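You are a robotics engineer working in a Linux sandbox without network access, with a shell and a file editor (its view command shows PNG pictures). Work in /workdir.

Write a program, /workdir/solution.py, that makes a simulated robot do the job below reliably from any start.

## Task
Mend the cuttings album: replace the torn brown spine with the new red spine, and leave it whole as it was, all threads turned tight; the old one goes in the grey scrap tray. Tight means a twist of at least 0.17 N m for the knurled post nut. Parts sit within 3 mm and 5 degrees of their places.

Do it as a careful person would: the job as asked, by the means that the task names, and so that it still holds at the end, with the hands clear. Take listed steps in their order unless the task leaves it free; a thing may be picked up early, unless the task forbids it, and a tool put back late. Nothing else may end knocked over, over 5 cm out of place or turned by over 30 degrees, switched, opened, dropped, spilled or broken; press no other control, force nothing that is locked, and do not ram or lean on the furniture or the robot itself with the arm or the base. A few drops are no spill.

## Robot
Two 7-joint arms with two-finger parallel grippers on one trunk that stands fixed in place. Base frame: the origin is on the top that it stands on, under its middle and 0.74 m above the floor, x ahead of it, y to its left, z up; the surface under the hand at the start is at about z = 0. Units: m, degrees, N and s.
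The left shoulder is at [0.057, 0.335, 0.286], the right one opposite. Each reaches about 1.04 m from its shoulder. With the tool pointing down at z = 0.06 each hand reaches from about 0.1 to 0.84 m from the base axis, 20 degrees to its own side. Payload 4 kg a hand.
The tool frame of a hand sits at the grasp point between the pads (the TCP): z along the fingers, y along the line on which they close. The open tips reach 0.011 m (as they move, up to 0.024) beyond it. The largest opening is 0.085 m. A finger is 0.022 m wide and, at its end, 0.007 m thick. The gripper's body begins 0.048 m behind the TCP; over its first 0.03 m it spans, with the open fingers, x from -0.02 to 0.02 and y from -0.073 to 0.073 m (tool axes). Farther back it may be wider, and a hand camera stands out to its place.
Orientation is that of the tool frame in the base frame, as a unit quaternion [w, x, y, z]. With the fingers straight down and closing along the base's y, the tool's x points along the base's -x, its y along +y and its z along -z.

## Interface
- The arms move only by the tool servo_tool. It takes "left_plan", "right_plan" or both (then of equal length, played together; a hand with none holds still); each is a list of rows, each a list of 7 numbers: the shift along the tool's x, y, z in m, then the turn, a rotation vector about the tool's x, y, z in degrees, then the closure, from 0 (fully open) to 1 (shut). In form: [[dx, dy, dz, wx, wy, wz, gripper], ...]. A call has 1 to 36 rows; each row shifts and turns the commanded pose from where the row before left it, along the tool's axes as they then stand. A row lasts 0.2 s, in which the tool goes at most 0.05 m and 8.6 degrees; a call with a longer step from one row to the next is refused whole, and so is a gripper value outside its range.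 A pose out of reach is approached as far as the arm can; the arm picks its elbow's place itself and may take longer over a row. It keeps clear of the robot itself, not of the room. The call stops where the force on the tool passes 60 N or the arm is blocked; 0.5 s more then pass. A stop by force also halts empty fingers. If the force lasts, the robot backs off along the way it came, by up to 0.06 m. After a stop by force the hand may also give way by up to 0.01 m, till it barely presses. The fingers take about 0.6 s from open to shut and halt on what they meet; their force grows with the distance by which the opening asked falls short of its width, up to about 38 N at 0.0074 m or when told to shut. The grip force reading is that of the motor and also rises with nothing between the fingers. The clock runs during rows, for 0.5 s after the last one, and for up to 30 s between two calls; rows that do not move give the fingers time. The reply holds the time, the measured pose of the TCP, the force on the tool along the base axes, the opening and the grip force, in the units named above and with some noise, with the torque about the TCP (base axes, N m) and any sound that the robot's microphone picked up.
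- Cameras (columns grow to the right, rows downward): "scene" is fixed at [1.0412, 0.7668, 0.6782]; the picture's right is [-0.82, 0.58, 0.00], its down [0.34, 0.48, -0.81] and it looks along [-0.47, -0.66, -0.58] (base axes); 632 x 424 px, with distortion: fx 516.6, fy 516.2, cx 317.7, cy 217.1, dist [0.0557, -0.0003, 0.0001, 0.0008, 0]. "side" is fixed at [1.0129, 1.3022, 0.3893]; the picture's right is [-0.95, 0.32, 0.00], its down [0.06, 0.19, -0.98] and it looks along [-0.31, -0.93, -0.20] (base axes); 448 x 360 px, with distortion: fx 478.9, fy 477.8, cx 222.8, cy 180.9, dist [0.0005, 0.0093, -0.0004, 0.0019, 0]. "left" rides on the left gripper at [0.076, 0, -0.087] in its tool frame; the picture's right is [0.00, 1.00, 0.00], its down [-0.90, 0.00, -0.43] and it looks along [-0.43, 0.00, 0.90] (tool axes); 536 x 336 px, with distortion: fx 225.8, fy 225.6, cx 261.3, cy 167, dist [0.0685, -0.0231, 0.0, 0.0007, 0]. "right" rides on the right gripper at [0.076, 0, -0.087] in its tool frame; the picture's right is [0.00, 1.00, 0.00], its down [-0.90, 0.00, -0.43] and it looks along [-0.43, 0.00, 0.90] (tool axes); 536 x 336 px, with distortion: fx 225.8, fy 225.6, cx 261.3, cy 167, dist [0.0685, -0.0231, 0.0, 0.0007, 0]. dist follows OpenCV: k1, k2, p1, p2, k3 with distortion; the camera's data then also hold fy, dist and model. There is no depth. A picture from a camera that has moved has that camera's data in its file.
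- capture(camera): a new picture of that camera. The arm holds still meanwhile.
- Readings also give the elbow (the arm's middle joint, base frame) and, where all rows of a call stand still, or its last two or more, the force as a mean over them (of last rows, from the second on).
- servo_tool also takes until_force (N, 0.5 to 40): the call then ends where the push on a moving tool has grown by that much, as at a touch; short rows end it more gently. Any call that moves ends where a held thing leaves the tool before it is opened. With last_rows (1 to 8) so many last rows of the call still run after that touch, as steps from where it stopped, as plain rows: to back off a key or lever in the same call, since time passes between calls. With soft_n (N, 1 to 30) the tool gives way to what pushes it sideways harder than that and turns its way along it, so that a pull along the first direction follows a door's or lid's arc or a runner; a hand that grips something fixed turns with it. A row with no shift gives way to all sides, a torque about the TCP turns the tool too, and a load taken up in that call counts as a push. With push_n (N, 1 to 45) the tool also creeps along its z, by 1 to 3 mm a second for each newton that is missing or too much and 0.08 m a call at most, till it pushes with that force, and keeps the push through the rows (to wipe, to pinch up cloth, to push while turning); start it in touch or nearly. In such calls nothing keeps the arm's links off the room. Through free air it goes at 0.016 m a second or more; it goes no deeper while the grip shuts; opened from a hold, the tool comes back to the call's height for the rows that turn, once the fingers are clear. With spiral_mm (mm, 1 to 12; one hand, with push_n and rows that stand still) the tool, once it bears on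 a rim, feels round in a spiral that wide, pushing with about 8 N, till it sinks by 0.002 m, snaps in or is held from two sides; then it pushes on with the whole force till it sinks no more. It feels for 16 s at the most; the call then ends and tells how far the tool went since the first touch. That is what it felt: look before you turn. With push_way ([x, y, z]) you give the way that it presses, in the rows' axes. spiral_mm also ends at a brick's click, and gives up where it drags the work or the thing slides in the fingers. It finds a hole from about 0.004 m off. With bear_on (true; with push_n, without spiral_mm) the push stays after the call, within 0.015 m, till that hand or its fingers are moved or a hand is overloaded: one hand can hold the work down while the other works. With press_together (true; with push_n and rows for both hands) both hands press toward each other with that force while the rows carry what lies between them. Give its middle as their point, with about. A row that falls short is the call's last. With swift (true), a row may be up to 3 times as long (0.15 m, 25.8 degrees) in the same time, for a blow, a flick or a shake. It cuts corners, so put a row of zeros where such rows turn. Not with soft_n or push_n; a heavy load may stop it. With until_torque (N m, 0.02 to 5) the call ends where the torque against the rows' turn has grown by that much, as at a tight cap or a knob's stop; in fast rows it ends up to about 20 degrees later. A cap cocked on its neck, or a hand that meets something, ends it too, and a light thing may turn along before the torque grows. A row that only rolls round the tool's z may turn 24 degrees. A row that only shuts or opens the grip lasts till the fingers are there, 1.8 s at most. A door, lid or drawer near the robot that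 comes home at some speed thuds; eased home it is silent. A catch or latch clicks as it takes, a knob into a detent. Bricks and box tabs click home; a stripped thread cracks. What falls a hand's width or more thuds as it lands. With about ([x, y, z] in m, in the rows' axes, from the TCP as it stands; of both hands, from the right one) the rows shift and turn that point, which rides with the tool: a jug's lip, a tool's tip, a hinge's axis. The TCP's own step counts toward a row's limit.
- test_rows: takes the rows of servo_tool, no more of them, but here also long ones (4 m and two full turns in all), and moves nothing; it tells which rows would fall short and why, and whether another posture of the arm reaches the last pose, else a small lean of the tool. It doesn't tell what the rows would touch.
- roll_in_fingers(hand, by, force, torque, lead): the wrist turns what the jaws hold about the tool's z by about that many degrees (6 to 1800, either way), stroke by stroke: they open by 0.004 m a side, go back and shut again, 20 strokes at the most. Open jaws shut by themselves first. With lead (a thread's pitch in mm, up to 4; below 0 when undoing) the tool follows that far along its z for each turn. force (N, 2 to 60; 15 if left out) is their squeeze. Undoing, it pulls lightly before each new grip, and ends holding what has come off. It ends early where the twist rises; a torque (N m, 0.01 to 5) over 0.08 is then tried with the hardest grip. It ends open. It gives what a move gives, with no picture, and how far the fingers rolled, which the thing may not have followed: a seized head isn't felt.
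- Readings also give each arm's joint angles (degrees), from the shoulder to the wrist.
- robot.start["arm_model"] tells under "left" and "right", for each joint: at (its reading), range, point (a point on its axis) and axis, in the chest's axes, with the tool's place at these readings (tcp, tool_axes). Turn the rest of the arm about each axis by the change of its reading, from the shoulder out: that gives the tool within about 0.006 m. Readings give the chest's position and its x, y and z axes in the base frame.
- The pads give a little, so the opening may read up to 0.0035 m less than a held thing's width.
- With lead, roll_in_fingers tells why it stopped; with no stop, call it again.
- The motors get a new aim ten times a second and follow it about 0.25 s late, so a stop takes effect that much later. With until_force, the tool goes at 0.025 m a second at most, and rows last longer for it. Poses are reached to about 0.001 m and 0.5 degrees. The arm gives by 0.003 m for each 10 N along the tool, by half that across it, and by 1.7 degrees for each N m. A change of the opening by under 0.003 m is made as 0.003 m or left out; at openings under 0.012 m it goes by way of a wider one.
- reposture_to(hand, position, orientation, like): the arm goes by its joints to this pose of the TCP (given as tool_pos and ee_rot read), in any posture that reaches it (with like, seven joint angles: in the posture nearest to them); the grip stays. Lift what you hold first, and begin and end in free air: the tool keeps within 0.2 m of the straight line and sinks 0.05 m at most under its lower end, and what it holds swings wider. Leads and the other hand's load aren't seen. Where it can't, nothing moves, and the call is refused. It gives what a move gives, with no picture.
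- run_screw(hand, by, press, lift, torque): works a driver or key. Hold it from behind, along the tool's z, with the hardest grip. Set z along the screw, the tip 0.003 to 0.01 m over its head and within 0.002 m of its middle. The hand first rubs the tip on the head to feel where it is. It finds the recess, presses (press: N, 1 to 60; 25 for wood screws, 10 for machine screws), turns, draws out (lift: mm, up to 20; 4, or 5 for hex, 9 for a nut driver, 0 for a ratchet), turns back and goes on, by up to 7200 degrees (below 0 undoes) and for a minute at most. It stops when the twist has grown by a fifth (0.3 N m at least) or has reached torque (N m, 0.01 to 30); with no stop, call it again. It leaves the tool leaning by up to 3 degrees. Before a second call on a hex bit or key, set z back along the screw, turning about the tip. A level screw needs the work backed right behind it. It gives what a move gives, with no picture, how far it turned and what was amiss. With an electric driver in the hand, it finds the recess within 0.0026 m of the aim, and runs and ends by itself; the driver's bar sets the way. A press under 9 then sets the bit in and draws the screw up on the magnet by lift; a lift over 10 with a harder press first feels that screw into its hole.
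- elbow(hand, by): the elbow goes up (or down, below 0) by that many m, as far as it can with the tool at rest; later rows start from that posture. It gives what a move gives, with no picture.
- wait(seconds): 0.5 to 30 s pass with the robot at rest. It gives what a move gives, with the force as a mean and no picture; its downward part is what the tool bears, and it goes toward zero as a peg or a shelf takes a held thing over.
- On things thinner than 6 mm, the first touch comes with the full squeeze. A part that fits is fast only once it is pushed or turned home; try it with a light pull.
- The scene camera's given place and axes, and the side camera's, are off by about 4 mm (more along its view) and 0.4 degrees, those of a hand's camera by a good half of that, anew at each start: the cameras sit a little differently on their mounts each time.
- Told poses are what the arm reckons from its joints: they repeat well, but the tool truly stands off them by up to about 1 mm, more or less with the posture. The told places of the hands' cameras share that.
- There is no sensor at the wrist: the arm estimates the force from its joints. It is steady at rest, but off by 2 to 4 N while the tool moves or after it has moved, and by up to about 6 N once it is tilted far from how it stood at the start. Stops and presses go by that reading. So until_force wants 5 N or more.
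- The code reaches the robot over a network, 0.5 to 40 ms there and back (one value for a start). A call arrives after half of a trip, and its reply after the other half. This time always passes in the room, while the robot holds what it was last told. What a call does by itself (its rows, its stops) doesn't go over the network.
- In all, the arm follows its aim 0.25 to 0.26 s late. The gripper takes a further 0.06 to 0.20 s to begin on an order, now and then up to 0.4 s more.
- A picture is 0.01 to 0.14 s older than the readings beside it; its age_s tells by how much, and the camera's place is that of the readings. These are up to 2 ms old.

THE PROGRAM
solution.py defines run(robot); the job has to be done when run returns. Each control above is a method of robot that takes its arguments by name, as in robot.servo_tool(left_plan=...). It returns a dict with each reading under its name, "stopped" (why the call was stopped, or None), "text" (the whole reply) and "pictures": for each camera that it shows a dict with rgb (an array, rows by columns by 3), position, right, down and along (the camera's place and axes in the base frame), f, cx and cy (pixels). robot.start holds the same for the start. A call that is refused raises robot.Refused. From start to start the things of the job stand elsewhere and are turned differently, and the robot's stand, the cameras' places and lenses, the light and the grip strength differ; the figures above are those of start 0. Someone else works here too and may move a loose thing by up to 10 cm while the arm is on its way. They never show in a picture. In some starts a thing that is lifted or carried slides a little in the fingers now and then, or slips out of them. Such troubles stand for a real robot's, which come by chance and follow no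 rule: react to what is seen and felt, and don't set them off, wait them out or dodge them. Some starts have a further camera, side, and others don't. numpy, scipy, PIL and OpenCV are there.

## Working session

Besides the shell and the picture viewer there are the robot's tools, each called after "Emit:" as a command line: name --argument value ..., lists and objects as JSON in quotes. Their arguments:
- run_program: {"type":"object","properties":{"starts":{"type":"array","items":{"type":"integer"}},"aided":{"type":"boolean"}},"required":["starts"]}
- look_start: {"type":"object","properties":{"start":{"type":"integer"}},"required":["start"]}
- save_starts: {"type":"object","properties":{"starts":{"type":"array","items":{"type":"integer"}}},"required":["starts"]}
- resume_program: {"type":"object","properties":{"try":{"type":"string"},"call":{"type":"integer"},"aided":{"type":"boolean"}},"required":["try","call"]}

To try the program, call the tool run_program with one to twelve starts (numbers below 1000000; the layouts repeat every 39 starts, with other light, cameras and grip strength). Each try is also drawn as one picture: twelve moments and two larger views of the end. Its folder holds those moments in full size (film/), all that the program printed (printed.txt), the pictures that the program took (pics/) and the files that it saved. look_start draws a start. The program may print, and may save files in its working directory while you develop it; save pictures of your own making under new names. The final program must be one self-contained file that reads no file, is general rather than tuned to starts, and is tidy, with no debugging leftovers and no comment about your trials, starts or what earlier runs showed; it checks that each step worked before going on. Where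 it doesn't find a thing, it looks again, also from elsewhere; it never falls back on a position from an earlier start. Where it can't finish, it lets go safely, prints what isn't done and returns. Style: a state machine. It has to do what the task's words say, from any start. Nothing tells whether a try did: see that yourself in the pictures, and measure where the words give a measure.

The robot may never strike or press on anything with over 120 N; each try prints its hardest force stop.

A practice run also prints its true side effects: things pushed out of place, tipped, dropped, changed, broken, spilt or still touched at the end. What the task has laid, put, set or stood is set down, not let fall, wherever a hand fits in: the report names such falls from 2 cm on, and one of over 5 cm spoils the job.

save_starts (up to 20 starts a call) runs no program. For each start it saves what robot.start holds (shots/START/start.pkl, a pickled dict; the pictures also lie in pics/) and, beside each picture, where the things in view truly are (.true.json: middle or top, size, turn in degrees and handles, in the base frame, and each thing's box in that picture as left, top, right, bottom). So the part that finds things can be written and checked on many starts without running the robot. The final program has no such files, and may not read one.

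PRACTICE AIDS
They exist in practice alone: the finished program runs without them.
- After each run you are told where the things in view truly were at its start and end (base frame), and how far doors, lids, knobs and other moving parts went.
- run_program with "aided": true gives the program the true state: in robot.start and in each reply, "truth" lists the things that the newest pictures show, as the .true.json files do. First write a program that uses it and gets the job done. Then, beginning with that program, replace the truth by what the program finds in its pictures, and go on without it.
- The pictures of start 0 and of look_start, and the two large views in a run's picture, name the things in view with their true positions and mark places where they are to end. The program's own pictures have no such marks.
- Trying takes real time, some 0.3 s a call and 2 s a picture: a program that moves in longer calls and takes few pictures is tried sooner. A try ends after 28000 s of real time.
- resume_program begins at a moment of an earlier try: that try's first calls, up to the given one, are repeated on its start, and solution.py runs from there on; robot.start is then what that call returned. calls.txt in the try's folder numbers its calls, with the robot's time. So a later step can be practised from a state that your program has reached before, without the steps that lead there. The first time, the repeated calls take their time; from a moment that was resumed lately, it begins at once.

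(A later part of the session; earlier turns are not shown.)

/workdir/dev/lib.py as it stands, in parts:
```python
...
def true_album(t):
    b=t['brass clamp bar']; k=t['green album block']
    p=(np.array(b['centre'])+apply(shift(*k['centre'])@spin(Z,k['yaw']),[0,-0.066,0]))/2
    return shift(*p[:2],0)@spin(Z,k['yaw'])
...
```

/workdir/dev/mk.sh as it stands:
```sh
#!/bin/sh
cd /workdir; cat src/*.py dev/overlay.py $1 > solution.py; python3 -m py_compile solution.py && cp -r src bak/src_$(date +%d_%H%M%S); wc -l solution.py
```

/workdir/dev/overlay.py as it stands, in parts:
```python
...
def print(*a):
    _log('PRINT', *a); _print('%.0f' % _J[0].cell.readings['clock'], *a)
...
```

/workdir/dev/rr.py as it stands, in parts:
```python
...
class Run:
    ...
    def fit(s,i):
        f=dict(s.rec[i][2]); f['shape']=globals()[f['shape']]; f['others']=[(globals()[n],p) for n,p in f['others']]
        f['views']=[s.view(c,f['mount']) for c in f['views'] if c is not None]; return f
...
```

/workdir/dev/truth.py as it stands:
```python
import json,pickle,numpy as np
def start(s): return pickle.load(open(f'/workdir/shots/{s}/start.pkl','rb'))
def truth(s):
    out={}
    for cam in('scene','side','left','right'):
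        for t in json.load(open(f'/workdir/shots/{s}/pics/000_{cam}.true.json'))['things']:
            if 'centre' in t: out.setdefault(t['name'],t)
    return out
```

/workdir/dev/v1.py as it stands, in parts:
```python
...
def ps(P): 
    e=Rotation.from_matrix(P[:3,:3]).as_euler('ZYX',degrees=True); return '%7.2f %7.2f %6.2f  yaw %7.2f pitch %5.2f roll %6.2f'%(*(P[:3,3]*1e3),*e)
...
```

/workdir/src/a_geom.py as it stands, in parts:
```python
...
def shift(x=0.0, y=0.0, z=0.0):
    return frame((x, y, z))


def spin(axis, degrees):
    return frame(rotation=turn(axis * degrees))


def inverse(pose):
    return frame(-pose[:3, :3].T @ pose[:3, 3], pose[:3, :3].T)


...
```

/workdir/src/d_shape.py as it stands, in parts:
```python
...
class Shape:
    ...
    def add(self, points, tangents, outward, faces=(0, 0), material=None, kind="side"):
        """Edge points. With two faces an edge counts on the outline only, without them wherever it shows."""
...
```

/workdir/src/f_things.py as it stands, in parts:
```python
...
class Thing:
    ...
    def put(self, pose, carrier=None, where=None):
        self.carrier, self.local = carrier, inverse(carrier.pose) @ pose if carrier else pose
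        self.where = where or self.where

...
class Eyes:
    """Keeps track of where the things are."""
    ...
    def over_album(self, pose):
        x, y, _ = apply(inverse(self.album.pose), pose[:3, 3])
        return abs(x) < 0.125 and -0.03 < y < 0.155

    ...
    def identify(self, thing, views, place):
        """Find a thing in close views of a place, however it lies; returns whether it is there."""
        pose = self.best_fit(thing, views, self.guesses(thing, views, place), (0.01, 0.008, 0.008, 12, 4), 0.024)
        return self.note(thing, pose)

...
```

```bash
cd /workdir; cat src/g_hands.py src/h_job.py
```

```text
# ---------------------------------------------------------------- handling

CARRY = 0.072  # height of a carried part's lowest edge, a little over the posts
NUT_START = 0.069  # height of a nut's top as it meets its thread
LEAST_TURN = 1400  # a nut that gets tight in fewer degrees has gone on askew


def grasp_of(part, flip=0, lean=0, along=0.0):
    """The tool's pose in a part's frame: across its width, the tips just short of its underside.

    A spine that lies on its two long edges is too steep for the fingers to stand square to it.
    """
    shape = part.shape
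    roll = np.clip(np.degrees(np.arcsin(-part.pose[2, 1])) - 15, 0, 20)
    depth = shape.thickness - 0.001 - 0.011 * np.sin(np.radians(abs(lean)))
    span = (shape.width + depth * np.sin(np.radians(roll))) / np.cos(np.radians(roll))
    return (shift(along, shape.middle + shape.width / 2) @ spin(X, roll) @ shift(0, -span / 2, -depth)
            @ spin(Y, lean) @ shift(z=tip_reach(span)) @ spin(Z, flip) @ FINGERS_DOWN)


def carried(part, pose):
    """The part's pose when it is carried level over this place."""
    return shift(*pose[:2, 3], CARRY + part.shape.height) @ spin(Z, heading(pose))


class Hands:
    """Picks parts up and lays them down."""

    def __init__(self, eyes):
        self.eyes, self.album = eyes, eyes.album
        self.blocked, self.turned = collections.defaultdict(list), collections.Counter()

    @property
    def arm(self):
        return self.eyes.arm

    def plan(self, part, goals, turning):
        """The arm and grasp that best suit taking a part to one of the goals, the first for choice.

        turning is 1 or -1 where the wrist needs room to do a nut up or to undo it.
        """
        flips, leans, alongs = (0, 180), (0, 6, -6, 12, -12, 18, -18), (0, 0.02, -0.02, 0.04, -0.04)
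        if part.shape is NUT:
            flips, leans, alongs = range(0, 360, 15), (0,), (0,)
        elif part.shape.height < 0.02:
            leans = leans[:3]
        options = []
        for arm, flip, lean, along in itertools.product(self.eyes.cell.arms, flips, leans, alongs):
            grasp = grasp_of(part, flip, lean, along)
            tried = sum(along == old_along and abs(wrap(2 * (flip - old_flip))) < 80 for old_flip, _, old_along in self.blocked[part])
            ways = [sum(arm.strain(pose @ grasp) for pose in (goal, carried(part, goal))) + 6 * rank
                    for rank, goal in enumerate(goals)]
            cost = (min(ways) + sum(arm.strain(pose @ grasp) for pose in (part.pose, carried(part, part.pose)))
                    + abs(lean) / 5 + abs(along) / 0.015 + 0.6 * (arm is not self.arm) + 3 * tried
                    + abs(turning) * abs(arm.twist(part.pose @ grasp) + 30 * turning) / 60)
            options.append((cost, arm, (flip, lean, along)))
        return min(options, key=lambda option: option[0])[1:]

    def approach(self, part, goals, turning=0):
        """Bring open fingers down round a part, after a look at it; returns the grasp."""
        eyes = self.eyes
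        for _ in range(5):
            (arm, choice), expected = self.plan(part, goals(), turning), part.pose
            eyes.use(arm)
            hover = arm.nearer(shift(z=0.05) @ expected @ grasp_of(part, *choice))
            arm.travel(hover)
            views = [arm.look()]
            if part.carrier is self.album and not eyes.track(self.album, views):
                eyes.find(self.album)
            elif part.where != "seat" and not eyes.track(part, views):
                eyes.find(part)
            elif gap(expected, part.pose)[0] < 0.012:
                grasp, expected, steep = grasp_of(part, *choice), part.pose, part.pose[2, 1] < -0.3
                tool, slack = expected @ grasp, 0.0035 if steep else 0.0015
                arm.grip(part.shape.width + (0.015 if steep else 0.012))
                arm.settle(shift(z=0.018) @ tool)
                down = arm.feel(tool) < slack or arm.feel(tool, 10) < slack
                stayed = part.where != "seat" or eyes.track(self.album, [arm.look()]) and gap(expected, part.pose)[0] < 0.003
                if down and stayed:
                    return grasp
                self.blocked[part].append(choice)
                arm.move(hover, 0.01)
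        raise Trouble(f"the fingers do not get down round the {part.name}")

    def lift(self, part, grasp):
        """Squeeze a part, raise it to carrying height and see how it sits in the fingers."""
        arm = self.arm
        start, lay, where = arm.pose, part.pose, part.where
        part.put(at_height(start @ inverse(grasp), lay[2, 3]), arm, "hand")
        arm.load = part
        arm.grip(part.shape.width - 0.008)
        if arm.opening > part.shape.width * 1.15 + 0.001:
            self.release(lay, None, "lost")
            raise Trouble(f"the fingers do not close on the {part.name}")
        self.hoist()
        arm.move(arm.nearer(self.tool_for(carried(part, part.pose))), 0.01)
        view = arm.look()
        caught = where == "seat" and not self.eyes.track(self.album, [view]) and arm.reading("contact_force")[2] < -4.5
        if caught or not (self.eyes.track_held(part, view) or where == "seat"):
            arm.move(shift(z=0.01) @ start, 0.01, until_force=10)
            arm.feel(start, 10)
            self.release(lay, None, "lost")
            raise Trouble(f"the {part.name} does not come up as it should")

    def hoist(self):
        """Draw the held part straight up until it would clear the posts."""
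        arm, part = self.arm, self.arm.load
        rise = POST_TOP + part.shape.thickness + 0.004 - part.pose[2, 3]
        if rise > 0 and arm.feel(shift(z=rise) @ arm.pose, 15) < -0.003:
            raise Trouble(f"the {part.name} does not come free")

    def pick(self, part, goals, turning=0):
        self.lift(part, self.approach(part, goals, turning))

    def tool_for(self, pose):
        """Where the tool has to be for the held part to be at this pose."""
        return pose @ inverse(self.arm.load.local)

    def carry(self, pose):
        """Bring the held part to a pose, at carrying height unless it is nearly there."""
        part, goal = self.arm.load, self.arm.nearer(self.tool_for(pose))
        far = np.linalg.norm(goal[:2, 3] - self.arm.pose[:2, 3]) > 0.012
        self.arm.travel(goal, far * self.tool_for(carried(part, pose))[2, 3])

    def align(self, place, tolerance):
        """Hold the part at a place over the album, measuring both in the same picture."""
        arm, part = self.arm, self.arm.load
        ends = np.outer([1, -1], X * min(POST_X, part.shape.length / 2))
        for _ in range(5):
            self.carry(self.album.pose @ place)
            arm.settle(self.tool_for(self.album.pose @ place))
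            view = arm.look()
            self.eyes.track_held(part, view)
            seen = self.eyes.follow(self.album, view)
            miss = np.abs(apply(part.pose, ends) - apply(self.album.pose @ place, ends))[:, :2].max()
            if seen and miss < tolerance:
                return
        if not seen or miss > 0.004:
            raise Trouble(f"the {part.name} cannot be lined up with the album")

    def lower(self, place, slack):
        """Lower the held part until it bears; returns whether that is within slack of the place."""
        goal = self.tool_for(shift(z=-0.003) @ place)
        return self.arm.feel(goal) < 0.003 + slack or self.arm.feel(goal, 11) < 0.003 + slack

    def release(self, pose, carrier, where):
        arm, part = self.arm, self.arm.load
        arm.load = None
        arm.grip(arm.opening + 0.012)
        part.put(pose, carrier, where)
        arm.move(arm.nearer(shift(z=max(0.05, 0.11 - arm.pose[2, 3])) @ arm.pose), 0.015)

    def park(self):
        """Lay the held part in its waiting place on the album."""
        part = self.arm.load
        self.align(carried(part, part.park), 0.003)
        above = shift(z=0.008) @ self.album.pose @ part.park
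        self.carry(above)
        if not self.lower(self.album.pose @ part.park, 0.005):
            raise Trouble(f"something is in the way of the {part.name}")
        self.release(self.album.pose @ part.park, self.album, "park")

    def thread(self, seat):
        """Lower the held part over the posts, down to its seat."""
        part = self.arm.load
        above = at_height(seat, POST_TOP + part.shape.thickness + 0.004)
        if part.shape.height > 0.02:
            self.align(carried(part, seat), 0.003)
        for x, y in ((0, 0), *CROSS):
            self.align(above, 0.0006)
            aside = shift(0.0012 * x, 0.0012 * y)
            self.arm.settle(self.tool_for(self.album.pose @ aside @ above))
            if self.lower(self.album.pose @ aside @ seat, 0.0025):
                return
            self.hoist()
        raise Trouble(f"the {part.name} does not go over the posts")

    def take_off(self, part):
        """Move a part from the posts to its waiting place."""
        if part.where == "park":
            return
        grasp = self.approach(part, lambda: [self.album.pose @ part.park], -(part.shape is NUT))
        if part.shape is NUT and part.where == "seat":
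            self.unscrew(part)
        self.lift(part, grasp)
        self.park()
        self.eyes.confirm(part)

    def put_on(self, part):
        """Move a flat part onto the posts."""
        if part.where == "seat":
            return
        self.pick(part, lambda: [self.album.pose @ part.seat])
        self.thread(part.seat)
        self.release(self.album.pose @ part.seat, self.album, "seat")
        self.eyes.confirm(part)

    def turn_nut(self, nut, degrees, **options):
        """One run of strokes; returns why it stopped, or else leaves the tool's axis on the post for the next."""
        arm = self.arm
        rolled, stopped = arm.roll(degrees, lead=np.sign(degrees), **options)
        self.turned[nut] += rolled
        if "hold nothing" in stopped:
            nut.where = "lost"
            raise Trouble("there is no nut between the fingers")
        if not stopped:
            arm.settle(shift(*nut.pose[:2, 3], arm.pose[2, 3]) @ spin(Z, heading(arm.pose) + 180) @ FINGERS_DOWN)
        return stopped

    def unscrew(self, nut):
        """Undo a nut until it hangs in the fingers."""
        if not any("come off" in self.turn_nut(nut, -1800, force=25) for _ in range(6)):
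            raise Trouble("a nut does not come off its post")
        nut.put(at_height(nut.pose, NUT_START), self.album)
        self.turned[nut] = 0

    def screw_on(self, nut):
        """Start a nut on its post and turn it tight."""
        if nut.where == "seat":
            self.approach(nut, lambda: [nut.pose], 1)
        else:
            self.pick(nut, lambda: [self.album.pose @ nut.seat], 1)
            self.thread(at_height(nut.seat, NUT_START))
            self.arm.load, self.turned[nut] = None, 0
            nut.put(self.album.pose @ nut.seat, self.album, "seat")
        stops = (self.turn_nut(nut, degrees, force=15, torque=0.35) for degrees in (300, 1800, 1800, 1800, 1800))
        if not any("rose to the torque" in stopped or "too hard" in stopped for stopped in stops):
            nut.where = "lost"
            raise Trouble("a nut does not catch its thread")
        self.arm.grip(0.04)
        self.arm.move(self.arm.nearer(shift(z=0.04) @ self.arm.pose), 0.015)
        if self.turned[nut] < LEAST_TURN:
            self.take_off(nut)
            raise Trouble("a nut went on askew")
        nut.where = "tight"
        self.eyes.confirm(nut)

    def let_go(self):
        """After trouble: lay down what is held, open the fingers and lift the hand."""
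        arm, part = self.arm, self.arm.load
        if arm.holding:
            try:
                self.hoist()
                return self.park()
            except Trouble:
                if arm.holding:
                    arm.feel(shift(z=-part.pose[2, 3]) @ arm.pose)
        if part:
            self.release(part.pose, None, "lost")
        else:
            arm.grip(max(arm.asked, min(arm.opening + 0.01, 0.04)))
            arm.move(arm.nearer(at_height(arm.pose, max(arm.pose[2, 3], 0.12))), 0.01)


# ---------------------------------------------------------------- the job

class State(enum.Enum):
    SURVEY = "finding the album, the new spine and the tray"
    UNDO_NUTS = "taking the post nuts off"
    LIFT_BAR = "taking the clamp bar off"
    LIFT_STRIP = "taking the packing strip off"
    SCRAP_OLD = "putting the brown spine in the tray"
    FIT_SPINE = "fitting the red spine"
    FIT_STRIP = "putting the packing strip back"
    FIT_BAR = "putting the clamp bar back"
    DO_UP_NUTS = "turning the post nuts tight"
    INSPECT = "checking the finished album"
    RECOVER = "clearing the hand after trouble"
    GIVE_UP = "leaving the rest undone"
    DONE = "done"


class Job:
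    """The state machine: each state does one step, checks it and names the next."""

    ATTEMPTS = 6

    def __init__(self, robot):
        self.cell = Cell(robot)
        self.eyes = Eyes(self.cell)
        self.hands = Hands(self.eyes)
        self.failed, self.failures = State.SURVEY, collections.Counter()

    def run(self):
        state = State.SURVEY
        while state is not State.DONE:
            try:
                state = getattr(self, state.name.lower())()
            except Trouble as trouble:
                print(f"Trouble while {state.value}: {trouble}.")
                if state is State.GIVE_UP:
                    return
                if state is not State.RECOVER:
                    self.failed = State.DO_UP_NUTS if state is State.INSPECT else state
                self.failures[self.failed] += 1
                state = State.RECOVER if self.failures[self.failed] <= self.ATTEMPTS else State.GIVE_UP

    def survey(self):
        eyes = self.eyes
        if self.failures:
            for arm in self.cell.arms:
                arm.park()
        views = eyes.overview()
        for thing in (eyes.album, eyes.new, eyes.tray):
            spots = eyes.sightings(thing, views, shift(0.3), 0.85)
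            if not spots:
                raise Trouble(f"the {thing.name} is nowhere to be seen")
            thing.put(spots[0] @ thing.rests[0])
        for arm in self.cell.arms[::-1]:
            eyes.calibrate(arm)
        eyes.work_area = (eyes.album.pose[:2, 3] + eyes.new.pose[:2, 3]) / 2
        return State.UNDO_NUTS

    def undo_nuts(self):
        for nut in self.eyes.nuts:
            self.hands.take_off(nut)
        return State.LIFT_BAR

    def lift_bar(self):
        self.hands.take_off(self.eyes.bar)
        return State.LIFT_STRIP

    def lift_strip(self):
        self.hands.take_off(self.eyes.strip)
        return State.SCRAP_OLD

    def scrap_old(self):
        eyes, hands, old, tray = self.eyes, self.hands, self.eyes.old, self.eyes.tray

        def places():
            both = [tray.pose @ spin(Z, yaw) @ shift(0, -0.004, 0.038) for yaw in (0, 180)]
            return sorted(both, key=lambda place: abs(wrap(heading(place) - heading(old.pose))))

        if old.where == "tray":
            return State.FIT_SPINE
        eyes.find(tray)
        hands.pick(old, places)
        arm = hands.arm
        place = min(places(), key=lambda place: arm.strain(hands.tool_for(place)) + gap(place, old.pose)[1] / 60)
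        place = inverse(tray.pose) @ place
        short = 0.1 * np.sign(apply(inverse(tray.pose), old.pose[:3, 3])[0])
        for _ in range(3):
            beside = [carried(old, tray.pose @ shift(short, y) @ place) for y in (0.04, -0.04)]
            hands.carry(min(beside, key=lambda pose: arm.strain(hands.tool_for(pose))))
            view, expected = arm.look(), tray.pose
            eyes.track_held(old, view)
            if eyes.follow(tray, view) and gap(expected, tray.pose)[0] < 0.012:
                break
        else:
            raise Trouble("the tray does not stay where it was seen")
        hands.carry(carried(old, tray.pose @ place))
        hands.carry(shift(z=0.03) @ tray.pose @ place)
        if not hands.lower(tray.pose @ place, 0.008):
            raise Trouble("the brown spine does not go into the tray")
        hands.release(tray.pose @ place @ shift(0, -0.005, -0.034) @ SPINE_RESTS[1], None, "tray")
        eyes.confirm(old)
        return State.FIT_SPINE

    def fit_spine(self):
        hands, new, album = self.hands, self.eyes.new, self.eyes.album
        if new.where == "seat":
            return State.FIT_STRIP
        if new.where == "unknown":
            self.eyes.find(new)
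        steep = new.pose[2, 1] < -0.35
        hands.pick(new, lambda: [album.pose @ place for place in ((new.park, new.seat) if steep else (new.seat, new.park))])
        straight, parked = (hands.arm.strain(hands.tool_for(carried(new, album.pose @ place))) for place in (new.seat, new.park))
        if parked < straight + 10 and (abs(new.local[2, 1]) > 0.1 or straight > parked + 10):
            hands.park()
            hands.pick(new, lambda: [album.pose @ new.seat])
        hands.thread(new.seat @ spin(X, -1.5))
        hands.release(album.pose @ new.seat, album, "seat")
        self.eyes.confirm(new)
        return State.FIT_STRIP

    def fit_strip(self):
        self.hands.put_on(self.eyes.strip)
        return State.FIT_BAR

    def fit_bar(self):
        self.hands.put_on(self.eyes.bar)
        return State.DO_UP_NUTS

    def do_up_nuts(self):
        for nut in self.eyes.nuts:
            if nut.where != "tight":
                self.hands.screw_on(nut)
        return State.INSPECT

    def inspect(self):
        eyes = self.eyes
        eyes.find(eyes.album)
        for nut in eyes.nuts:
            eyes.confirm(nut)
        for arm in self.cell.arms:
            arm.park()
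        print("The album is mended.")
        return State.DONE

    def recover(self):
        eyes = self.eyes
        if eyes.arm:
            self.hands.let_go()
        if self.failed is not State.SURVEY:
            eyes.find(eyes.album)
            for part in eyes.parts:
                if part.where == "lost":
                    eyes.find(part)
        return self.failed

    def give_up(self):
        steps = list(State)
        print("Not done: " + "; ".join(step.value for step in steps[steps.index(self.failed):steps.index(State.RECOVER)]) + ".")
        if self.eyes.arm:
            self.hands.let_go()
        for arm in self.cell.arms:
            arm.park()
        return State.DONE


def run(robot):
    Job(robot).run()
```

```bash
cd /workdir; cat dev/overlay.py dev/rr.py dev/ed.py dev/tr.py dev/ev.py; ls runs | tail -30
```

```text
# ================================================================ dev overlay
import pickle, time, traceback
_LOG = open('log.txt', 'w'); _REC = []; _J = [None]; _N = [0]
def _ps(P):
    e = Rotation.from_matrix(P[:3, :3]).as_euler('ZYX', degrees=True); return '%.1f %.1f %.1f y%.1f p%.1f r%.1f' % (*(P[:3, 3] * 1e3), *e)
def _log(*a):
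    t = _J[0].cell.readings['clock'] if _J[0] else 0
    _LOG.write('%6.1f #%d ' % (t, _N[0]) + ' '.join(str(x) for x in a) + '\n'); _LOG.flush()
def _wrap(cls, name, before=None, after=None):
    f = getattr(cls, name)
    def g(self, *a, **k):
        if before: before(self, *a, **k)
        r = f(self, *a, **k)
        if after: after(r, self, *a, **k)
        return r
    setattr(cls, name, g)
_MOV = open('moves.txt', 'w'); _AIM = [None]
def _aimed(self, poses, **o): _AIM[0] = poses[-1]
_wrap(Arm, 'play', before=_aimed)
def _called(r, self, name, **k):
    _N[0] += 1
    if name != 'capture':
        a = self.arms['right' in (k.get('hand') or '') or 'right_plan' in k]
        _MOV.write('%d %.1f %s %s n%d | %s | e %s | J %s el %s F %s w%.1f %s\n' % (_N[0], r['clock'], name[:5], a.side[0], len(k.get(a.side + '_plan', [])), _ps(a.pose @ FINGERS_DOWN), _ps(inverse(_AIM[0]) @ a.pose) if name == 'servo_tool' else '', np.round(a.reading('joint angles')).astype(int), np.round(a.reading('elbow'), 2), a.reading('contact_force'), a.opening * 1e3, [l for l in r['text'].split('\n') if not l.startswith(('left_', 'right_', 'chest', 'clock')) or 'short' in l])); _MOV.flush()
    if name == 'roll_in_fingers' or r.get('stopped'):
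        s = k.get('hand') or ('left' if 'left_plan' in k else 'right')
        _log('  ', name[:5], s[0], r.get('fingers rolled', ''), (r.get('stopped') or '')[:70], 'z%.1f w%.1f' % (r[s + '_tool_pos'][2] * 1e3, r[s + '_grip_width'] * 1e3), 'F', r[s + '_contact_force'], 'J3,7 %.0f %.0f' % (r[s + '_joint angles'][2], r[s + '_joint angles'][6]))
    for l in r.get('text', '').split('\n'):
        if 'sound' in l.lower() or 'heard' in l.lower(): _log('   SOUND', l[:120])
    if r.get('truth') and name == 'capture': _REC.append(('truth', _N[0], r['truth']))
_wrap(Cell, 'call', after=_called)
def _looked(v, self):
    v.n = _N[0]; _REC.append(('view', v.n, dict(side=self.side, told=v.told.copy(), mount=v.mount.copy(), tool=self.pose, opening=self.opening, focal=v.focal, centre=v.centre, dist=v.dist)))
_wrap(Arm, 'look', after=_looked)
_NAMES = {id(globals()[k]): k for k in ('ALBUM', 'TRAY', 'NUT', 'BAR', 'STRIP', 'BROWN_SPINE', 'RED_SPINE')}
def _fitted(r, self, thing, views, guess, spread, slide=0.0, reach=12):
    _REC.append(('fit', _N[0], dict(shape=_NAMES[id(thing.shape)], views=[getattr(v, 'n', None) for v in views], mount=views[0].mount.copy(), guess=guess, spread=thing.spread(*spread), slide=slide, reach=reach, others=[(_NAMES[id(o.shape)], guess @ o.local if o.carrier is thing else o.pose) for o in self.others(thing)], pose=r[0], score=r[1])))
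    _log('   fit%d' % (len(_REC) - 1), thing.name.split()[0 if 'spine' in thing.name else -1], thing.where, '%.2f' % r[1], 'd', _ps(inverse(guess) @ r[0]))
_wrap(Eyes, 'fit', after=_fitted)
_wrap(Eyes, 'identify', after=lambda r, s, t, v, p: _log('  identify', t.name, r, t.where, _ps(t.pose)))
_wrap(Eyes, 'track_held', after=lambda r, s, p, v: _log('  held', p.name, r, _ps(FINGERS_DOWN @ p.local), 'w%.1f' % (s.arm.opening * 1e3)))
_wrap(Eyes, 'calibrate', after=lambda r, s, a: _log('  calibrated', a.side, _ps(a.mount), '| album', _ps(s.album.pose)))
_wrap(Hands, 'plan', after=lambda r, s, p, g, t: _log('  plan', p.name, r[0].side, r[1]))
_wrap(Hands, 'lower', after=lambda r, s, place, slack: _log('  lowered', r, _ps(inverse(place) @ s.arm.load.pose)))
_wrap(Hands, 'release', before=lambda s, pose, c, w: _log('  release', s.arm.load.name, w))
_wrap(Hands, 'approach', after=lambda r, s, p, *a: _log('  around', p.name, _ps(inverse(p.pose) @ s.arm.pose @ inverse(r))))
def _dump():
    pickle.dump(_REC, open('rec.pkl', 'wb'))
for _s in State:
    if _s is not State.DONE: _wrap(Job, _s.name.lower(), before=lambda s, _s=_s: (_log(_s.name), _dump()))
_print = print
def print(*a):
    _log('PRINT', *a); _print('%.0f' % _J[0].cell.readings['clock'], *a)
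def run(robot):
    _J[0] = job = Job(robot)
    try: job.run()
    except Exception: _log(traceback.format_exc()); _print(traceback.format_exc()[-600:])
    _log('END'); _dump()
"""helpers to replay the recorded views and fits of a run"""
exec(open('/workdir/dev/v1.py').read())
import json,re
class Run:
    def __init__(s,name):
        s.dir=glob.glob(f'/workdir/runs/{name}*')[0]; s.rec=pickle.load(open(s.dir+'/rec.pkl','rb'))
        s.v={c:d for k,c,d in s.rec if k=='view'}
        s.files={}
        for side in('left','right'):
            fs=sorted(glob.glob(f'{s.dir}/pics/*_{side}.png'),key=lambda f:int(os.path.basename(f).split('_')[0]))[1:]
            cs=[c for c,d in s.v.items() if d['side']==side]
            s.files.update(zip(cs,fs))
    def view(s,c,mount=None):
        d=s.v[c]; T=d['told']
        p=dict(rgb=np.array(Image.open(s.files[c]).convert('RGB')),right=T[:3,0],down=T[:3,1],along=T[:3,2],position=T[:3,3],f=d['focal'][0],fy=d['focal'][1],cx=d['centre'][0]+.5,cy=d['centre'][1]+.5,dist=d['dist'])
        v=View(p,d['mount'] if mount is None else mount); v.tool=d['tool']; v.opening=d['opening']; v.n=c
        return v.hide(d['tool'],finger_hulls(d['opening']))
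    def fit(s,i):
        f=dict(s.rec[i][2]); f['shape']=globals()[f['shape']]; f['others']=[(globals()[n],p) for n,p in f['others']]
        f['views']=[s.view(c,f['mount']) for c in f['views'] if c is not None]; return f
    def show(s,i,k=2,pose=None):
        f=s.fit(i); return [draw(v,[(f['shape'],f['pose'] if pose is None else pose,f['others'])],k) for v in f['views']]
    def redo(s,i,**kw):
        f=s.fit(i); f.update(kw); return measure(f['views'],f['shape'],f['guess'],f['spread'],f['slide']*(f['shape'] is not NUT),f['others'],f['reach'])
def sub(f,a,b,n=1):
    f='/workdir/src/'+{'a':'a_geom','b':'b_arm','c':'c_view','d':'d_shape','e':'e_fit','f':'f_things','g':'g_hands','h':'h_job'}[f]+'.py' if len(f)==1 else f
    s=open(f).read(); assert s.count(a)==n,(f,a,s.count(a)); open(f,'w').write(s.replace(a,b))
import sys,glob,re
d=glob.glob('/workdir/runs/'+sys.argv[1])[0]; a,b=float(sys.argv[2]),float(sys.argv[3]); lim=float(sys.argv[4]) if len(sys.argv)>4 else .55
for l in open(d+'/log.txt'):
    try: t=float(l[:7])
    except: continue
    m=re.search(r'fit\d+ \w+ \w+ (\d\.\d\d)',l)
    if a<=t<=b and not(m and float(m[1])<lim) and 'release' not in l: print(re.sub(r'\s+',' ',l.replace('stopped in row','row').replace('the force on the tool changed by as muc','force'))[:135])
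"""group scores and true errors of all recorded fits of a batch -> tmp/ev.pkl"""
exec(open('/workdir/dev/rr.py').read())
import multiprocessing as mp,functools
cv2.setNumThreads(1)
KEY=dict(ALBUM='album block',TRAY='scrap tray',NUT='post nut',BAR='clamp bar',STRIP='packing strip',BROWN_SPINE='brown spine',RED_SPINE='red spine')
def error(name,pose,tr):
    sh=globals()[name]; c=[t for t in tr if KEY[name] in t['name'] and 'centre' in t]
    if not c: return None
    mid=apply(pose,[0,.066,.03] if name=='ALBUM' else [0,0,.015] if name=='TRAY' else [0,sh.middle,-sh.height/2])
    t=min(c,key=lambda t:np.linalg.norm(mid[:2]-t['centre'][:2]))
    if 'SPINE' in name and t['centre'][2]<.015 and t['tilt']>25: mid=apply(pose,[0,sh.middle,-sh.height/2])
    d=apply(spin(Z,-heading(pose)),mid-t['centre']); yaw=0 if name=='NUT' else wrap(heading(pose)-t['yaw'])
    if name in('TRAY','BAR','STRIP'): yaw=wrap(2*yaw)/2
    return [*(d*1e3),yaw]
def groups(views,shape,pose,others):
    tr=[Trace(v,shape,pose,shape.blur,others) for v in views]
    fo=np.concatenate([ramp(t.strength[:,1:-1].max(1),.1,.4) for t in tr]); k=np.concatenate([t.kinds for t in tr])
    return {str(g):(int((k==g).sum()),float(fo[k==g].mean()) if (k==g).any() else 0) for g in set(shape.kinds)}
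def one(name):
    R=Run(name); R.view=functools.lru_cache(40)(lambda c,m,v=R.view:v(c,np.array(m).reshape(4,4))); out=[]; T={c:d for k,c,d in R.rec if k=='truth'}
    for i,(k,c,d) in enumerate(R.rec):
        if k!='fit' or None in d['views'] or (d['score']<.3 and not REDO): continue
        V=[R.view(n,tuple(d['mount'].ravel())) for n in d['views']]; sh=globals()[d['shape']]; oth=[(globals()[n],p) for n,p in d['others']]
        pose,score=measure(V,sh,d['guess'],d['spread'],d['slide']*(sh is not NUT),oth,d['reach']) if REDO else (d['pose'],d['score'])
        out.append(dict(run=name,i=i,call=c,shape=d['shape'],n=len(V),reach=d['reach'],held=pose[2,3]>.0715 or (sh is NUT and pose[2,3]>.0705),score=score,old=d['score'],g=groups(V,sh,pose,oth),e=error(d['shape'],pose,T.get(d['views'][-1],[]))))
    return out
REDO=len(sys.argv)>2
if __name__=='__main__':
    names=[os.path.basename(d) for d in sorted(glob.glob('/workdir/runs/'+sys.argv[1]))]
    with mp.Pool(os.cpu_count()) as p: D=sum(p.map(one,names,1),[])
    pickle.dump(D,open('/workdir/tmp/ev.pkl','wb')); print(len(D))
008_start6
009_start6
010_start16
010_start19
010_start29
010_start33
010_start35
010_start36
010_start5
010_start9
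011_start22
011_start25
012_start3
012_start4
012_start6
013_start6
014_start4
014_start6
015_start39
015_start41
015_start43
015_start44
015_start48
015_start50
015_start57
015_start61
015_start64
015_start65
015_start69
015_start71
```

```bash
cd /workdir; sh dev/mk.sh; grep -n "identify album\|PRINT" runs/015_start69/log.txt | head -30; grep -n "fit44[0-9]" runs/015_start69/log.txt; head -50 dev/v1.py
```

```text
1344 solution.py
101: 680.8 #270 PRINT Trouble while fitting the red spine: the red spine slipped out of the fingers.
106: 698.8 #284   identify album True loose 685.8 -46.3 0.0 y105.2 p0.0 r0.0
138: 759.2 #332   identify album False loose 685.8 -46.3 0.0 y105.2 p0.0 r0.0
145: 763.8 #341   identify album False loose 695.5 -44.0 0.0 y105.0 p0.0 r0.0
152: 769.0 #349   identify album False loose 695.5 -44.0 0.0 y105.0 p0.0 r0.0
159: 772.5 #357   identify album False loose 695.5 -44.0 0.0 y105.0 p0.0 r0.0
166: 776.0 #365   identify album False loose 695.5 -44.0 0.0 y105.0 p0.0 r0.0
167: 776.0 #368 PRINT Trouble while fitting the red spine: the red spine cannot be lined up with the album.
175: 779.5 #373   identify album False loose 695.5 -44.0 0.0 y105.0 p0.0 r0.0
182: 783.1 #381   identify album False loose 695.5 -44.0 0.0 y105.0 p0.0 r0.0
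189: 786.6 #389   identify album False loose 695.5 -44.0 0.0 y105.0 p0.0 r0.0
196: 790.3 #397   identify album False loose 695.5 -44.0 0.0 y105.0 p0.0 r0.0
203: 795.3 #407   identify album False loose 695.5 -44.0 0.0 y105.0 p0.0 r0.0
208: 815.3 #424   identify album True loose 683.8 -46.6 0.0 y105.4 p0.0 r0.0
350: 920.1 #487 PRINT Trouble while fitting the red spine: the red spine does not stay where it was seen.
354: 936.2 #498   identify album True loose 684.2 -46.5 0.0 y105.3 p0.0 r0.0
464:1024.1 #551 PRINT Trouble while fitting the red spine: the red spine does not stay where it was seen.
468:1040.3 #562   identify album True loose 683.8 -46.5 0.0 y105.4 p0.0 r0.0
582:1129.1 #614 PRINT Trouble while fitting the red spine: the red spine does not stay where it was seen.
586:1147.7 #626   identify album True loose 684.0 -46.6 0.0 y105.4 p0.0 r0.0
696:1241.7 #681 PRINT Trouble while fitting the red spine: the red spine does not stay where it was seen.
700:1257.8 #692   identify album True loose 683.6 -46.8 0.0 y105.3 p0.0 r0.0
810:1348.2 #746 PRINT Trouble while fitting the red spine: the red spine does not stay where it was seen.
812:1348.2 #746 PRINT Not done: fitting the red spine; putting the packing strip back; putting the clamp bar back; turning the post nuts tight; checking the finished album.
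347: 920.1 #487    fit440 red loose 0.23 d -20.1 1.8 4.2 y-0.0 p3.8 r3.8
348: 920.1 #487    fit441 red loose 0.22 d 4.2 6.0 2.4 y-0.9 p0.4 r4.8
352: 936.2 #498    fit446 album loose 0.75 d 0.6 4.6 0.0 y0.3 p0.0 r0.0
353: 936.2 #498    fit447 album loose 0.26 d -39.8 -5.3 0.0 y-4.1 p0.0 r0.0
exec(open('/workdir/dev/lib.py').read())
def tool_of(p):
    r=p['read']; s=p['cam']; w,x,y,z=r[s+'_ee_rot']; return frame(r[s+'_tool_pos'],Rotation.from_quat([x,y,z,w]).as_matrix()),r[s+'_grip_width']
def view(p,mount=np.eye(4)):
    v=View(p,mount)
    if p.get('cam') in('left','right'): T,w=tool_of(p); v.hide(T,finger_hulls(w))
    return v
COL=dict(cover=(0,90,0),green=(0,255,0),pale=(255,255,255),grey=(0,0,255),brass=(255,220,0),brown=(150,70,20),red=(255,0,0))
def classes(v):
    im=np.zeros_like(v.rgb)+50
    for k,c in COL.items(): m=v.materials[k][...,None]; im=im*(1-m)+m*np.array(c)
    return im.astype(np.uint8)
def outline(v):
    im=v.rgb.astype(np.uint8).copy(); e=cv2.morphologyEx(v.hidden,cv2.MORPH_GRADIENT,np.ones((2,2)))>0; im[e]=(0,255,255); return im
def sheet(ims,cols,out,k=1.0):
    ims=[i if isinstance(i,Image.Image) else Image.fromarray(i) for i in ims]
    if k!=1: ims=[i.resize((int(i.width*k),int(i.height*k)),Image.LANCZOS) for i in ims]
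    W=max(i.width for i in ims);H=max(i.height for i in ims); M=Image.new('RGB',(W*cols,H*((len(ims)+cols-1)//cols)))
    for j,i in enumerate(ims): M.paste(i,(j%cols*W,j//cols*H))
    M.save(out)
def draw(v,items,k=2,reach=3):
    im=Image.fromarray(v.rgb.astype(np.uint8)).resize((v.size[0]*k,v.size[1]*k),Image.LANCZOS); d=ImageDraw.Draw(im)
    for shape,pose,others in items:
        t=Trace(v,shape,pose,reach,others)
        if not len(t.points): continue
        m,w=t.nearest()
        for p,mm,ww in zip(t.pixels,m,w):
            u=(p+0.5)*k-0.5; c='cyan' if abs(mm)<0.8 and ww>0.15 else 'magenta'
            d.ellipse([u[0]-1,u[1]-1,u[0]+1,u[1]+1],fill=c)
    return im
def ps(P): 
    e=Rotation.from_matrix(P[:3,:3]).as_euler('ZYX',degrees=True); return '%7.2f %7.2f %6.2f  yaw %7.2f pitch %5.2f roll %6.2f'%(*(P[:3,3]*1e3),*e)
def oth(A): return [(BROWN_SPINE,A@shift(z=.04)),(STRIP,A@shift(z=.046)),(BAR,A@shift(z=.054)),(NUT,A@shift(.075,0,.064)),(NUT,A@shift(-.075,0,.064))]
def mount_of(L,s,cam,tags=('cal','album')):
    V=[view(p) for p in L if p['cam']==cam and p['tag'] in tags]; A0=true_album(truth(s))
    A=fit_edges(V,ALBUM,A0,[.01,.01,0,0,0,3],[12,8,4,3,2,2],oth(A0),[.003,.003,.004,.3,.3,.3]); return V[0].mount,A
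```

```bash
cd /workdir; cat > tmp/t1.py <<'E'
exec(open('/workdir/dev/rr.py').read())
import time
for name in ('015_start69','015_start48','015_start64','015_start65','015_start44'):
    R=Run(name); T={c:d for k,c,d in R.rec if k=='truth'}
    seen=set()
    for i,(k,c,d) in enumerate(R.rec):
        if k=='fit' and d['shape']=='ALBUM' and d['reach']==12 and c not in seen and None not in d['views'] and len(seen)<4:
            seen.add(c); f=R.fit(i)
            E=Eyes(None); tr=[t for t in T[d['views'][-1]] if 'album block' in t['name']][0]
            A=true_album(T[d['views'][-1]])
            # others: relative to the last good album pose
            E.album.put(A,None,'loose')
            byshape=collections.defaultdict(list)
            for sh,p in f['others']: byshape[id(sh)].append(p)
            for part in E.parts:
                if byshape[id(part.shape)]:
                    p=byshape[id(part.shape)].pop(0); part.put(p,E.album if E.over_album(p) and p[2,3]<.068 else None,'loose')
                else: part.where='unknown'
            for off in (shift(),shift(.05,.03)@spin(Z,10),shift(-.03,-.06)@spin(Z,-15)):
                E.album.put(A@off); t=time.time()
                ok=E.identify(E.album,f['views'],E.album.footprint)
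                print(name,i,len(f['views']),ok,ps(inverse(A)@E.album.pose),'%.1fs'%(time.time()-t))
E
python3 tmp/t1.py
```

```text
Traceback (most recent call last):
  File "/workdir/tmp/t1.py", line 10, in <module>
    A=true_album(T[d['views'][-1]])
  File "<string>", line 26, in true_album
TypeError: list indices must be integers or slices, not str
```

```bash
cd /workdir; cat dev/lib.py; python3 - <<'E'
import pickle
r=pickle.load(open('/workdir/runs/015_start69/rec.pkl','rb'))
t=[d for k,c,d in r if k=='truth'][5]
for x in t: print({k:v for k,v in x.items() if k!='boxes'})
E
```

```text
import glob,pickle,sys,os
for f in sorted(glob.glob('/workdir/src/*.py')): exec(compile(open(f).read(),f,'exec'))
sys.path.insert(0,'/workdir/dev')
from truth import *
from PIL import Image,ImageDraw
np.set_printoptions(precision=4,suppress=True,linewidth=170)
def log(run): return pickle.load(open(glob.glob(f'/workdir/runs/{run}*/log.pkl')[0],'rb'))
def ortho(v,F,xr,yr,res):
    xs=np.arange(xr[0],xr[1],res); ys=np.arange(yr[1],yr[0],-res)
    P=np.stack([*np.meshgrid(xs,ys),np.zeros((len(ys),len(xs)))],-1)
    return v.sample(v.project(apply(F,P))).clip(0,255).astype(np.uint8)
def ruler(im,xr,yr,res,step=0.01):
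    im=Image.fromarray(im); d=ImageDraw.Draw(im)
    for x in np.arange(np.ceil(xr[0]/step)*step,xr[1],step):
        u=(x-xr[0])/res; d.line([(u,0),(u,8)],fill='cyan'); d.text((u+2,8),'%d'%round(x*1e3),fill='cyan')
    for y in np.arange(np.ceil(yr[0]/step)*step,yr[1],step):
        u=(yr[1]-y)/res; d.line([(0,u),(8,u)],fill='cyan'); d.text((10,u-5),'%d'%round(y*1e3),fill='cyan')
    return im
def stack(ims,out,vertical=True):
    ims=[i if isinstance(i,Image.Image) else Image.fromarray(i) for i in ims]
    W=max(i.width for i in ims) if vertical else sum(i.width for i in ims); H=sum(i.height for i in ims) if vertical else max(i.height for i in ims)
    M=Image.new('RGB',(W,H)); o=0
    for i in ims: M.paste(i,(0,o) if vertical else (o,0)); o+=i.height if vertical else i.width
    M.save(out)
def true_album(t):
    b=t['brass clamp bar']; k=t['green album block']
    p=(np.array(b['centre'])+apply(shift(*k['centre'])@spin(Z,k['yaw']),[0,-0.066,0]))/2
    return shift(*p[:2],0)@spin(Z,k['yaw'])
def true_red(s):
    th=s['tilt'] if s['centre'][2]<0.015 else -s['tilt']
    return shift(*s['centre'])@spin(Z,s['yaw'])@spin(X,-th)@shift(0,0.002,0.017)
def true_flat(t,z=0): return shift(*t['centre'][:2],z)@spin(Z,t['yaw'])
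def scatter(D,ij,xr,yr,col,size=700):
    im=Image.new('RGB',(size,size),'white'); d=ImageDraw.Draw(im)
    f=lambda x,y:((x-xr[0])/(xr[1]-xr[0])*size,(yr[1]-y)/(yr[1]-yr[0])*size)
    for r,ax in((xr,0),(yr,1)):
        st=0.2 if r[1]-r[0]<3.5 else 0.5
        for g in np.arange(np.ceil(r[0]/st)*st,r[1],st):
            a,b=(f(g,yr[0]),f(g,yr[1])) if ax==0 else (f(xr[0],g),f(xr[1],g)); d.line([a,b],fill=(220,220,220)); d.text((a[0]+1,a[1]-11),'%.1f'%g,fill='black')
    for k,q in D.items():
        for p in q: u,v=f(p[ij[0]],p[ij[1]]); d.ellipse([u-1.5,v-1.5,u+1.5,v+1.5],fill=col[k])
    return im
{'name': 'green album block', 'centre': [0.594, -0.071, 0.03], 'size': [0.24, 0.17, 0.06], 'yaw': 105.0, 'tilt': 0, 'foot_top_z': [0.0, 0.06]}
{'name': 'new red spine', 'centre': [0.566, 0.226, 0.023], 'size': [0.24, 0.044, 0.034], 'yaw': 48.0, 'tilt': 6, 'foot_top_z': [0.0, 0.046]}
{'name': 'packing strip', 'centre': [0.658, -0.054, 0.043], 'size': [0.22, 0.026, 0.006], 'yaw': 105.0, 'tilt': 0, 'foot_top_z': [0.04, 0.046]}
{'name': 'brass clamp bar', 'centre': [0.658, -0.054, 0.05], 'size': [0.21, 0.018, 0.008], 'yaw': 105.0, 'tilt': 0, 'foot_top_z': [0.046, 0.054]}
{'name': 'knurled post nut', 'centre': [0.678, -0.126, 0.059], 'size': [0.025, 0.025, 0.01], 'yaw': 105.0, 'tilt': 0, 'foot_top_z': [0.054, 0.064]}
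{'name': 'knurled post nut', 'centre': [0.638, 0.018, 0.059], 'size': [0.025, 0.025, 0.01], 'yaw': 105.0, 'tilt': 0, 'foot_top_z': [0.054, 0.064]}
{'name': 'torn brown spine', 'centre': [0.66, -0.053, 0.023], 'size': [0.24, 0.044, 0.034], 'yaw': 105.0, 'tilt': 0, 'foot_top_z': [0.006, 0.04]}
{'name': 'grey scrap tray', 'top': [0.516, -0.383, 0.004], 'size': [0.28, 0.086], 'yaw': 93.0}
{'name': 'album leaflet', 'centre': [0.259, -0.019, 0.133], 'size': [0.42, 0.193, 0.265], 'yaw': 72.0, 'tilt': 0, 'foot_top_z': [0.0, 0.265]}
{'name': 'white patch lead', 'centre': [0.394, 0.46, 0.003], 'corners': [[0.315, 0.444, 0.007], [0.462, 0.448, 0.002], [0.462, 0.473, 0.002], [0.315, 0.478, 0.007]], 'top_z': 0.007}
{'name': 'white patch plug', 'centre': [0.281, 0.478, 0.007], 'size': [0.014, 0.014, 0.072], 'yaw': 90.0, 'tilt': 90, 'foot_top_z': [0.0, 0.014]}
{'name': 'white patch plug', 'centre': [0.281, 0.444, 0.007], 'size': [0.014, 0.014, 0.072], 'yaw': 90.0, 'tilt': 90, 'foot_top_z': [0.0, 0.014]}
{'name': 'spine rest', 'centre': [0.516, 0.223, 0.018], 'size': [0.22, 0.07, 0.035], 'yaw': 67.0, 'tilt': 0, 'foot_top_z': [0.0, 0.035]}
{'name': 'red patch plug', 'centre': [0.281, 0.417, 0.007], 'size': [0.014, 0.014, 0.072], 'yaw': 90.0, 'tilt': 90, 'foot_top_z': [0.0, 0.014]}
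{'name': 'red patch lead', 'centre': [0.394, 0.399, 0.003], 'corners': [[0.315, 0.417, 0.007], [0.315, 0.383, 0.007], [0.459, 0.382, 0.002], [0.461, 0.412, 0.002]], 'top_z': 0.007}
{'name': 'red patch plug', 'centre': [0.281, 0.383, 0.007], 'size': [0.014, 0.014, 0.072], 'yaw': 90.0, 'tilt': 90, 'foot_top_z': [0.0, 0.014]}
```

```bash
cd /workdir; sed -i "s/A=true_album(T\[d\['views'\]\[-1\]\])/A=shift(*tr['centre'][:2])@spin(Z,tr['yaw'])@shift(y=-.066)/" tmp/t1.py; python3 tmp/t1.py
```

```text
015_start69 124 2 True    0.01   -0.66   0.00  yaw    0.23 pitch  0.00 roll   0.00 0.2s
015_start69 124 2 True    0.01   -0.66   0.00  yaw    0.23 pitch  0.00 roll   0.00 1.1s
015_start69 124 2 True    0.01   -0.66   0.00  yaw    0.23 pitch  0.00 roll   0.00 1.0s
015_start69 162 1 False    0.00    0.00   0.00  yaw    0.00 pitch  0.00 roll   0.00 1.1s
015_start69 162 1 False   50.00   30.00   0.00  yaw   10.00 pitch  0.00 roll   0.00 1.1s
015_start69 162 1 False  -30.00  -60.00   0.00  yaw  -15.00 pitch  0.00 roll   0.00 1.1s
015_start69 174 1 False    0.00    0.00   0.00  yaw    0.00 pitch  0.00 roll   0.00 1.2s
015_start69 174 1 False   50.00   30.00   0.00  yaw   10.00 pitch  0.00 roll   0.00 0.6s
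015_start69 174 1 False  -30.00  -60.00   0.00  yaw  -15.00 pitch  0.00 roll   0.00 1.1s
015_start69 186 1 False    0.00    0.00   0.00  yaw    0.00 pitch  0.00 roll   0.00 1.1s
015_start69 186 1 False   50.00   30.00   0.00  yaw   10.00 pitch  0.00 roll   0.00 0.6s
015_start69 186 1 False  -30.00  -60.00   0.00  yaw  -15.00 pitch  0.00 roll   0.00 1.2s
015_start48 130 2 True    0.41    0.13   0.00  yaw    0.15 pitch  0.00 roll   0.00 0.2s
015_start48 130 2 True    0.41    0.13   0.00  yaw    0.15 pitch  0.00 roll   0.00 1.0s
015_start48 130 2 True    0.41    0.13   0.00  yaw    0.15 pitch  0.00 roll   0.00 1.0s
015_start48 141 2 True    0.30   -0.33   0.00  yaw    0.11 pitch  0.00 roll   0.00 0.2s
015_start48 141 2 True    0.31   -0.33   0.00  yaw    0.11 pitch  0.00 roll   0.00 1.1s
015_start48 141 2 True    0.30   -0.33   0.00  yaw    0.11 pitch  0.00 roll   0.00 1.1s
015_start48 147 2 True    0.59    0.73   0.00  yaw    0.32 pitch  0.00 roll   0.00 0.1s
015_start48 147 2 True    0.60    0.61   0.00  yaw    0.31 pitch  0.00 roll   0.00 0.7s
015_start48 147 2 True    0.60    0.73   0.00  yaw    0.32 pitch  0.00 roll   0.00 0.9s
015_start48 153 2 True    0.10    0.56   0.00  yaw    0.25 pitch  0.00 roll   0.00 0.2s
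015_start48 153 2 True    0.10    0.56   0.00  yaw    0.25 pitch  0.00 roll   0.00 1.1s
015_start48 153 2 True    0.10    0.56   0.00  yaw    0.25 pitch  0.00 roll   0.00 1.1s
015_start64 66 1 False    0.00    0.00   0.00  yaw    0.00 pitch  0.00 roll   0.00 0.6s
015_start64 66 1 False   50.00   30.00   0.00  yaw   10.00 pitch  0.00 roll   0.00 0.6s
015_start64 66 1 False  -30.00  -60.00   0.00  yaw  -15.00 pitch  0.00 roll   0.00 0.6s
015_start64 76 1 False    0.00    0.00   0.00  yaw    0.00 pitch  0.00 roll   0.00 0.6s
015_start64 76 1 False   50.00   30.00   0.00  yaw   10.00 pitch  0.00 roll   0.00 0.6s
015_start64 76 1 False  -30.00  -60.00   0.00  yaw  -15.00 pitch  0.00 roll   0.00 0.6s
015_start64 86 1 False    0.00    0.00   0.00  yaw    0.00 pitch  0.00 roll   0.00 0.6s
015_start64 86 1 False   50.00   30.00   0.00  yaw   10.00 pitch  0.00 roll   0.00 0.6s
015_start64 86 1 False  -30.00  -60.00   0.00  yaw  -15.00 pitch  0.00 roll   0.00 0.6s
015_start64 96 1 False    0.00    0.00   0.00  yaw    0.00 pitch  0.00 roll   0.00 0.6s
015_start64 96 1 False   50.00   30.00   0.00  yaw   10.00 pitch  0.00 roll   0.00 0.6s
015_start64 96 1 False  -30.00  -60.00   0.00  yaw  -15.00 pitch  0.00 roll   0.00 0.6s
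015_start65 51 2 True    1.71    0.32   0.00  yaw   -0.19 pitch  0.00 roll   0.00 0.2s
015_start65 51 2 True    1.71    0.32   0.00  yaw   -0.19 pitch  0.00 roll   0.00 0.4s
015_start65 51 2 True    1.70    0.32   0.00  yaw   -0.19 pitch  0.00 roll   0.00 0.4s
015_start65 261 2 True    0.09   -0.01   0.00  yaw    0.19 pitch  0.00 roll   0.00 0.2s
015_start65 261 2 True    0.09   -0.01   0.00  yaw    0.19 pitch  0.00 roll   0.00 0.5s
015_start65 261 2 True    0.09   -0.01   0.00  yaw    0.19 pitch  0.00 roll   0.00 0.5s
015_start44 170 2 True    0.84    0.26   0.00  yaw    0.40 pitch  0.00 roll   0.00 2.5s
015_start44 170 2 True    0.84    0.26   0.00  yaw    0.39 pitch  0.00 roll   0.00 2.5s
015_start44 170 2 True    0.84    0.26   0.00  yaw    0.40 pitch  0.00 roll   0.00 1.4s
015_start44 323 2 True    0.23   -0.79   0.00  yaw    0.17 pitch  0.00 roll   0.00 0.2s
015_start44 323 2 True    0.23   -0.79   0.00  yaw    0.17 pitch  0.00 roll   0.00 0.5s
015_start44 323 2 True    0.23   -0.79   0.00  yaw    0.17 pitch  0.00 roll   0.00 0.4s
```

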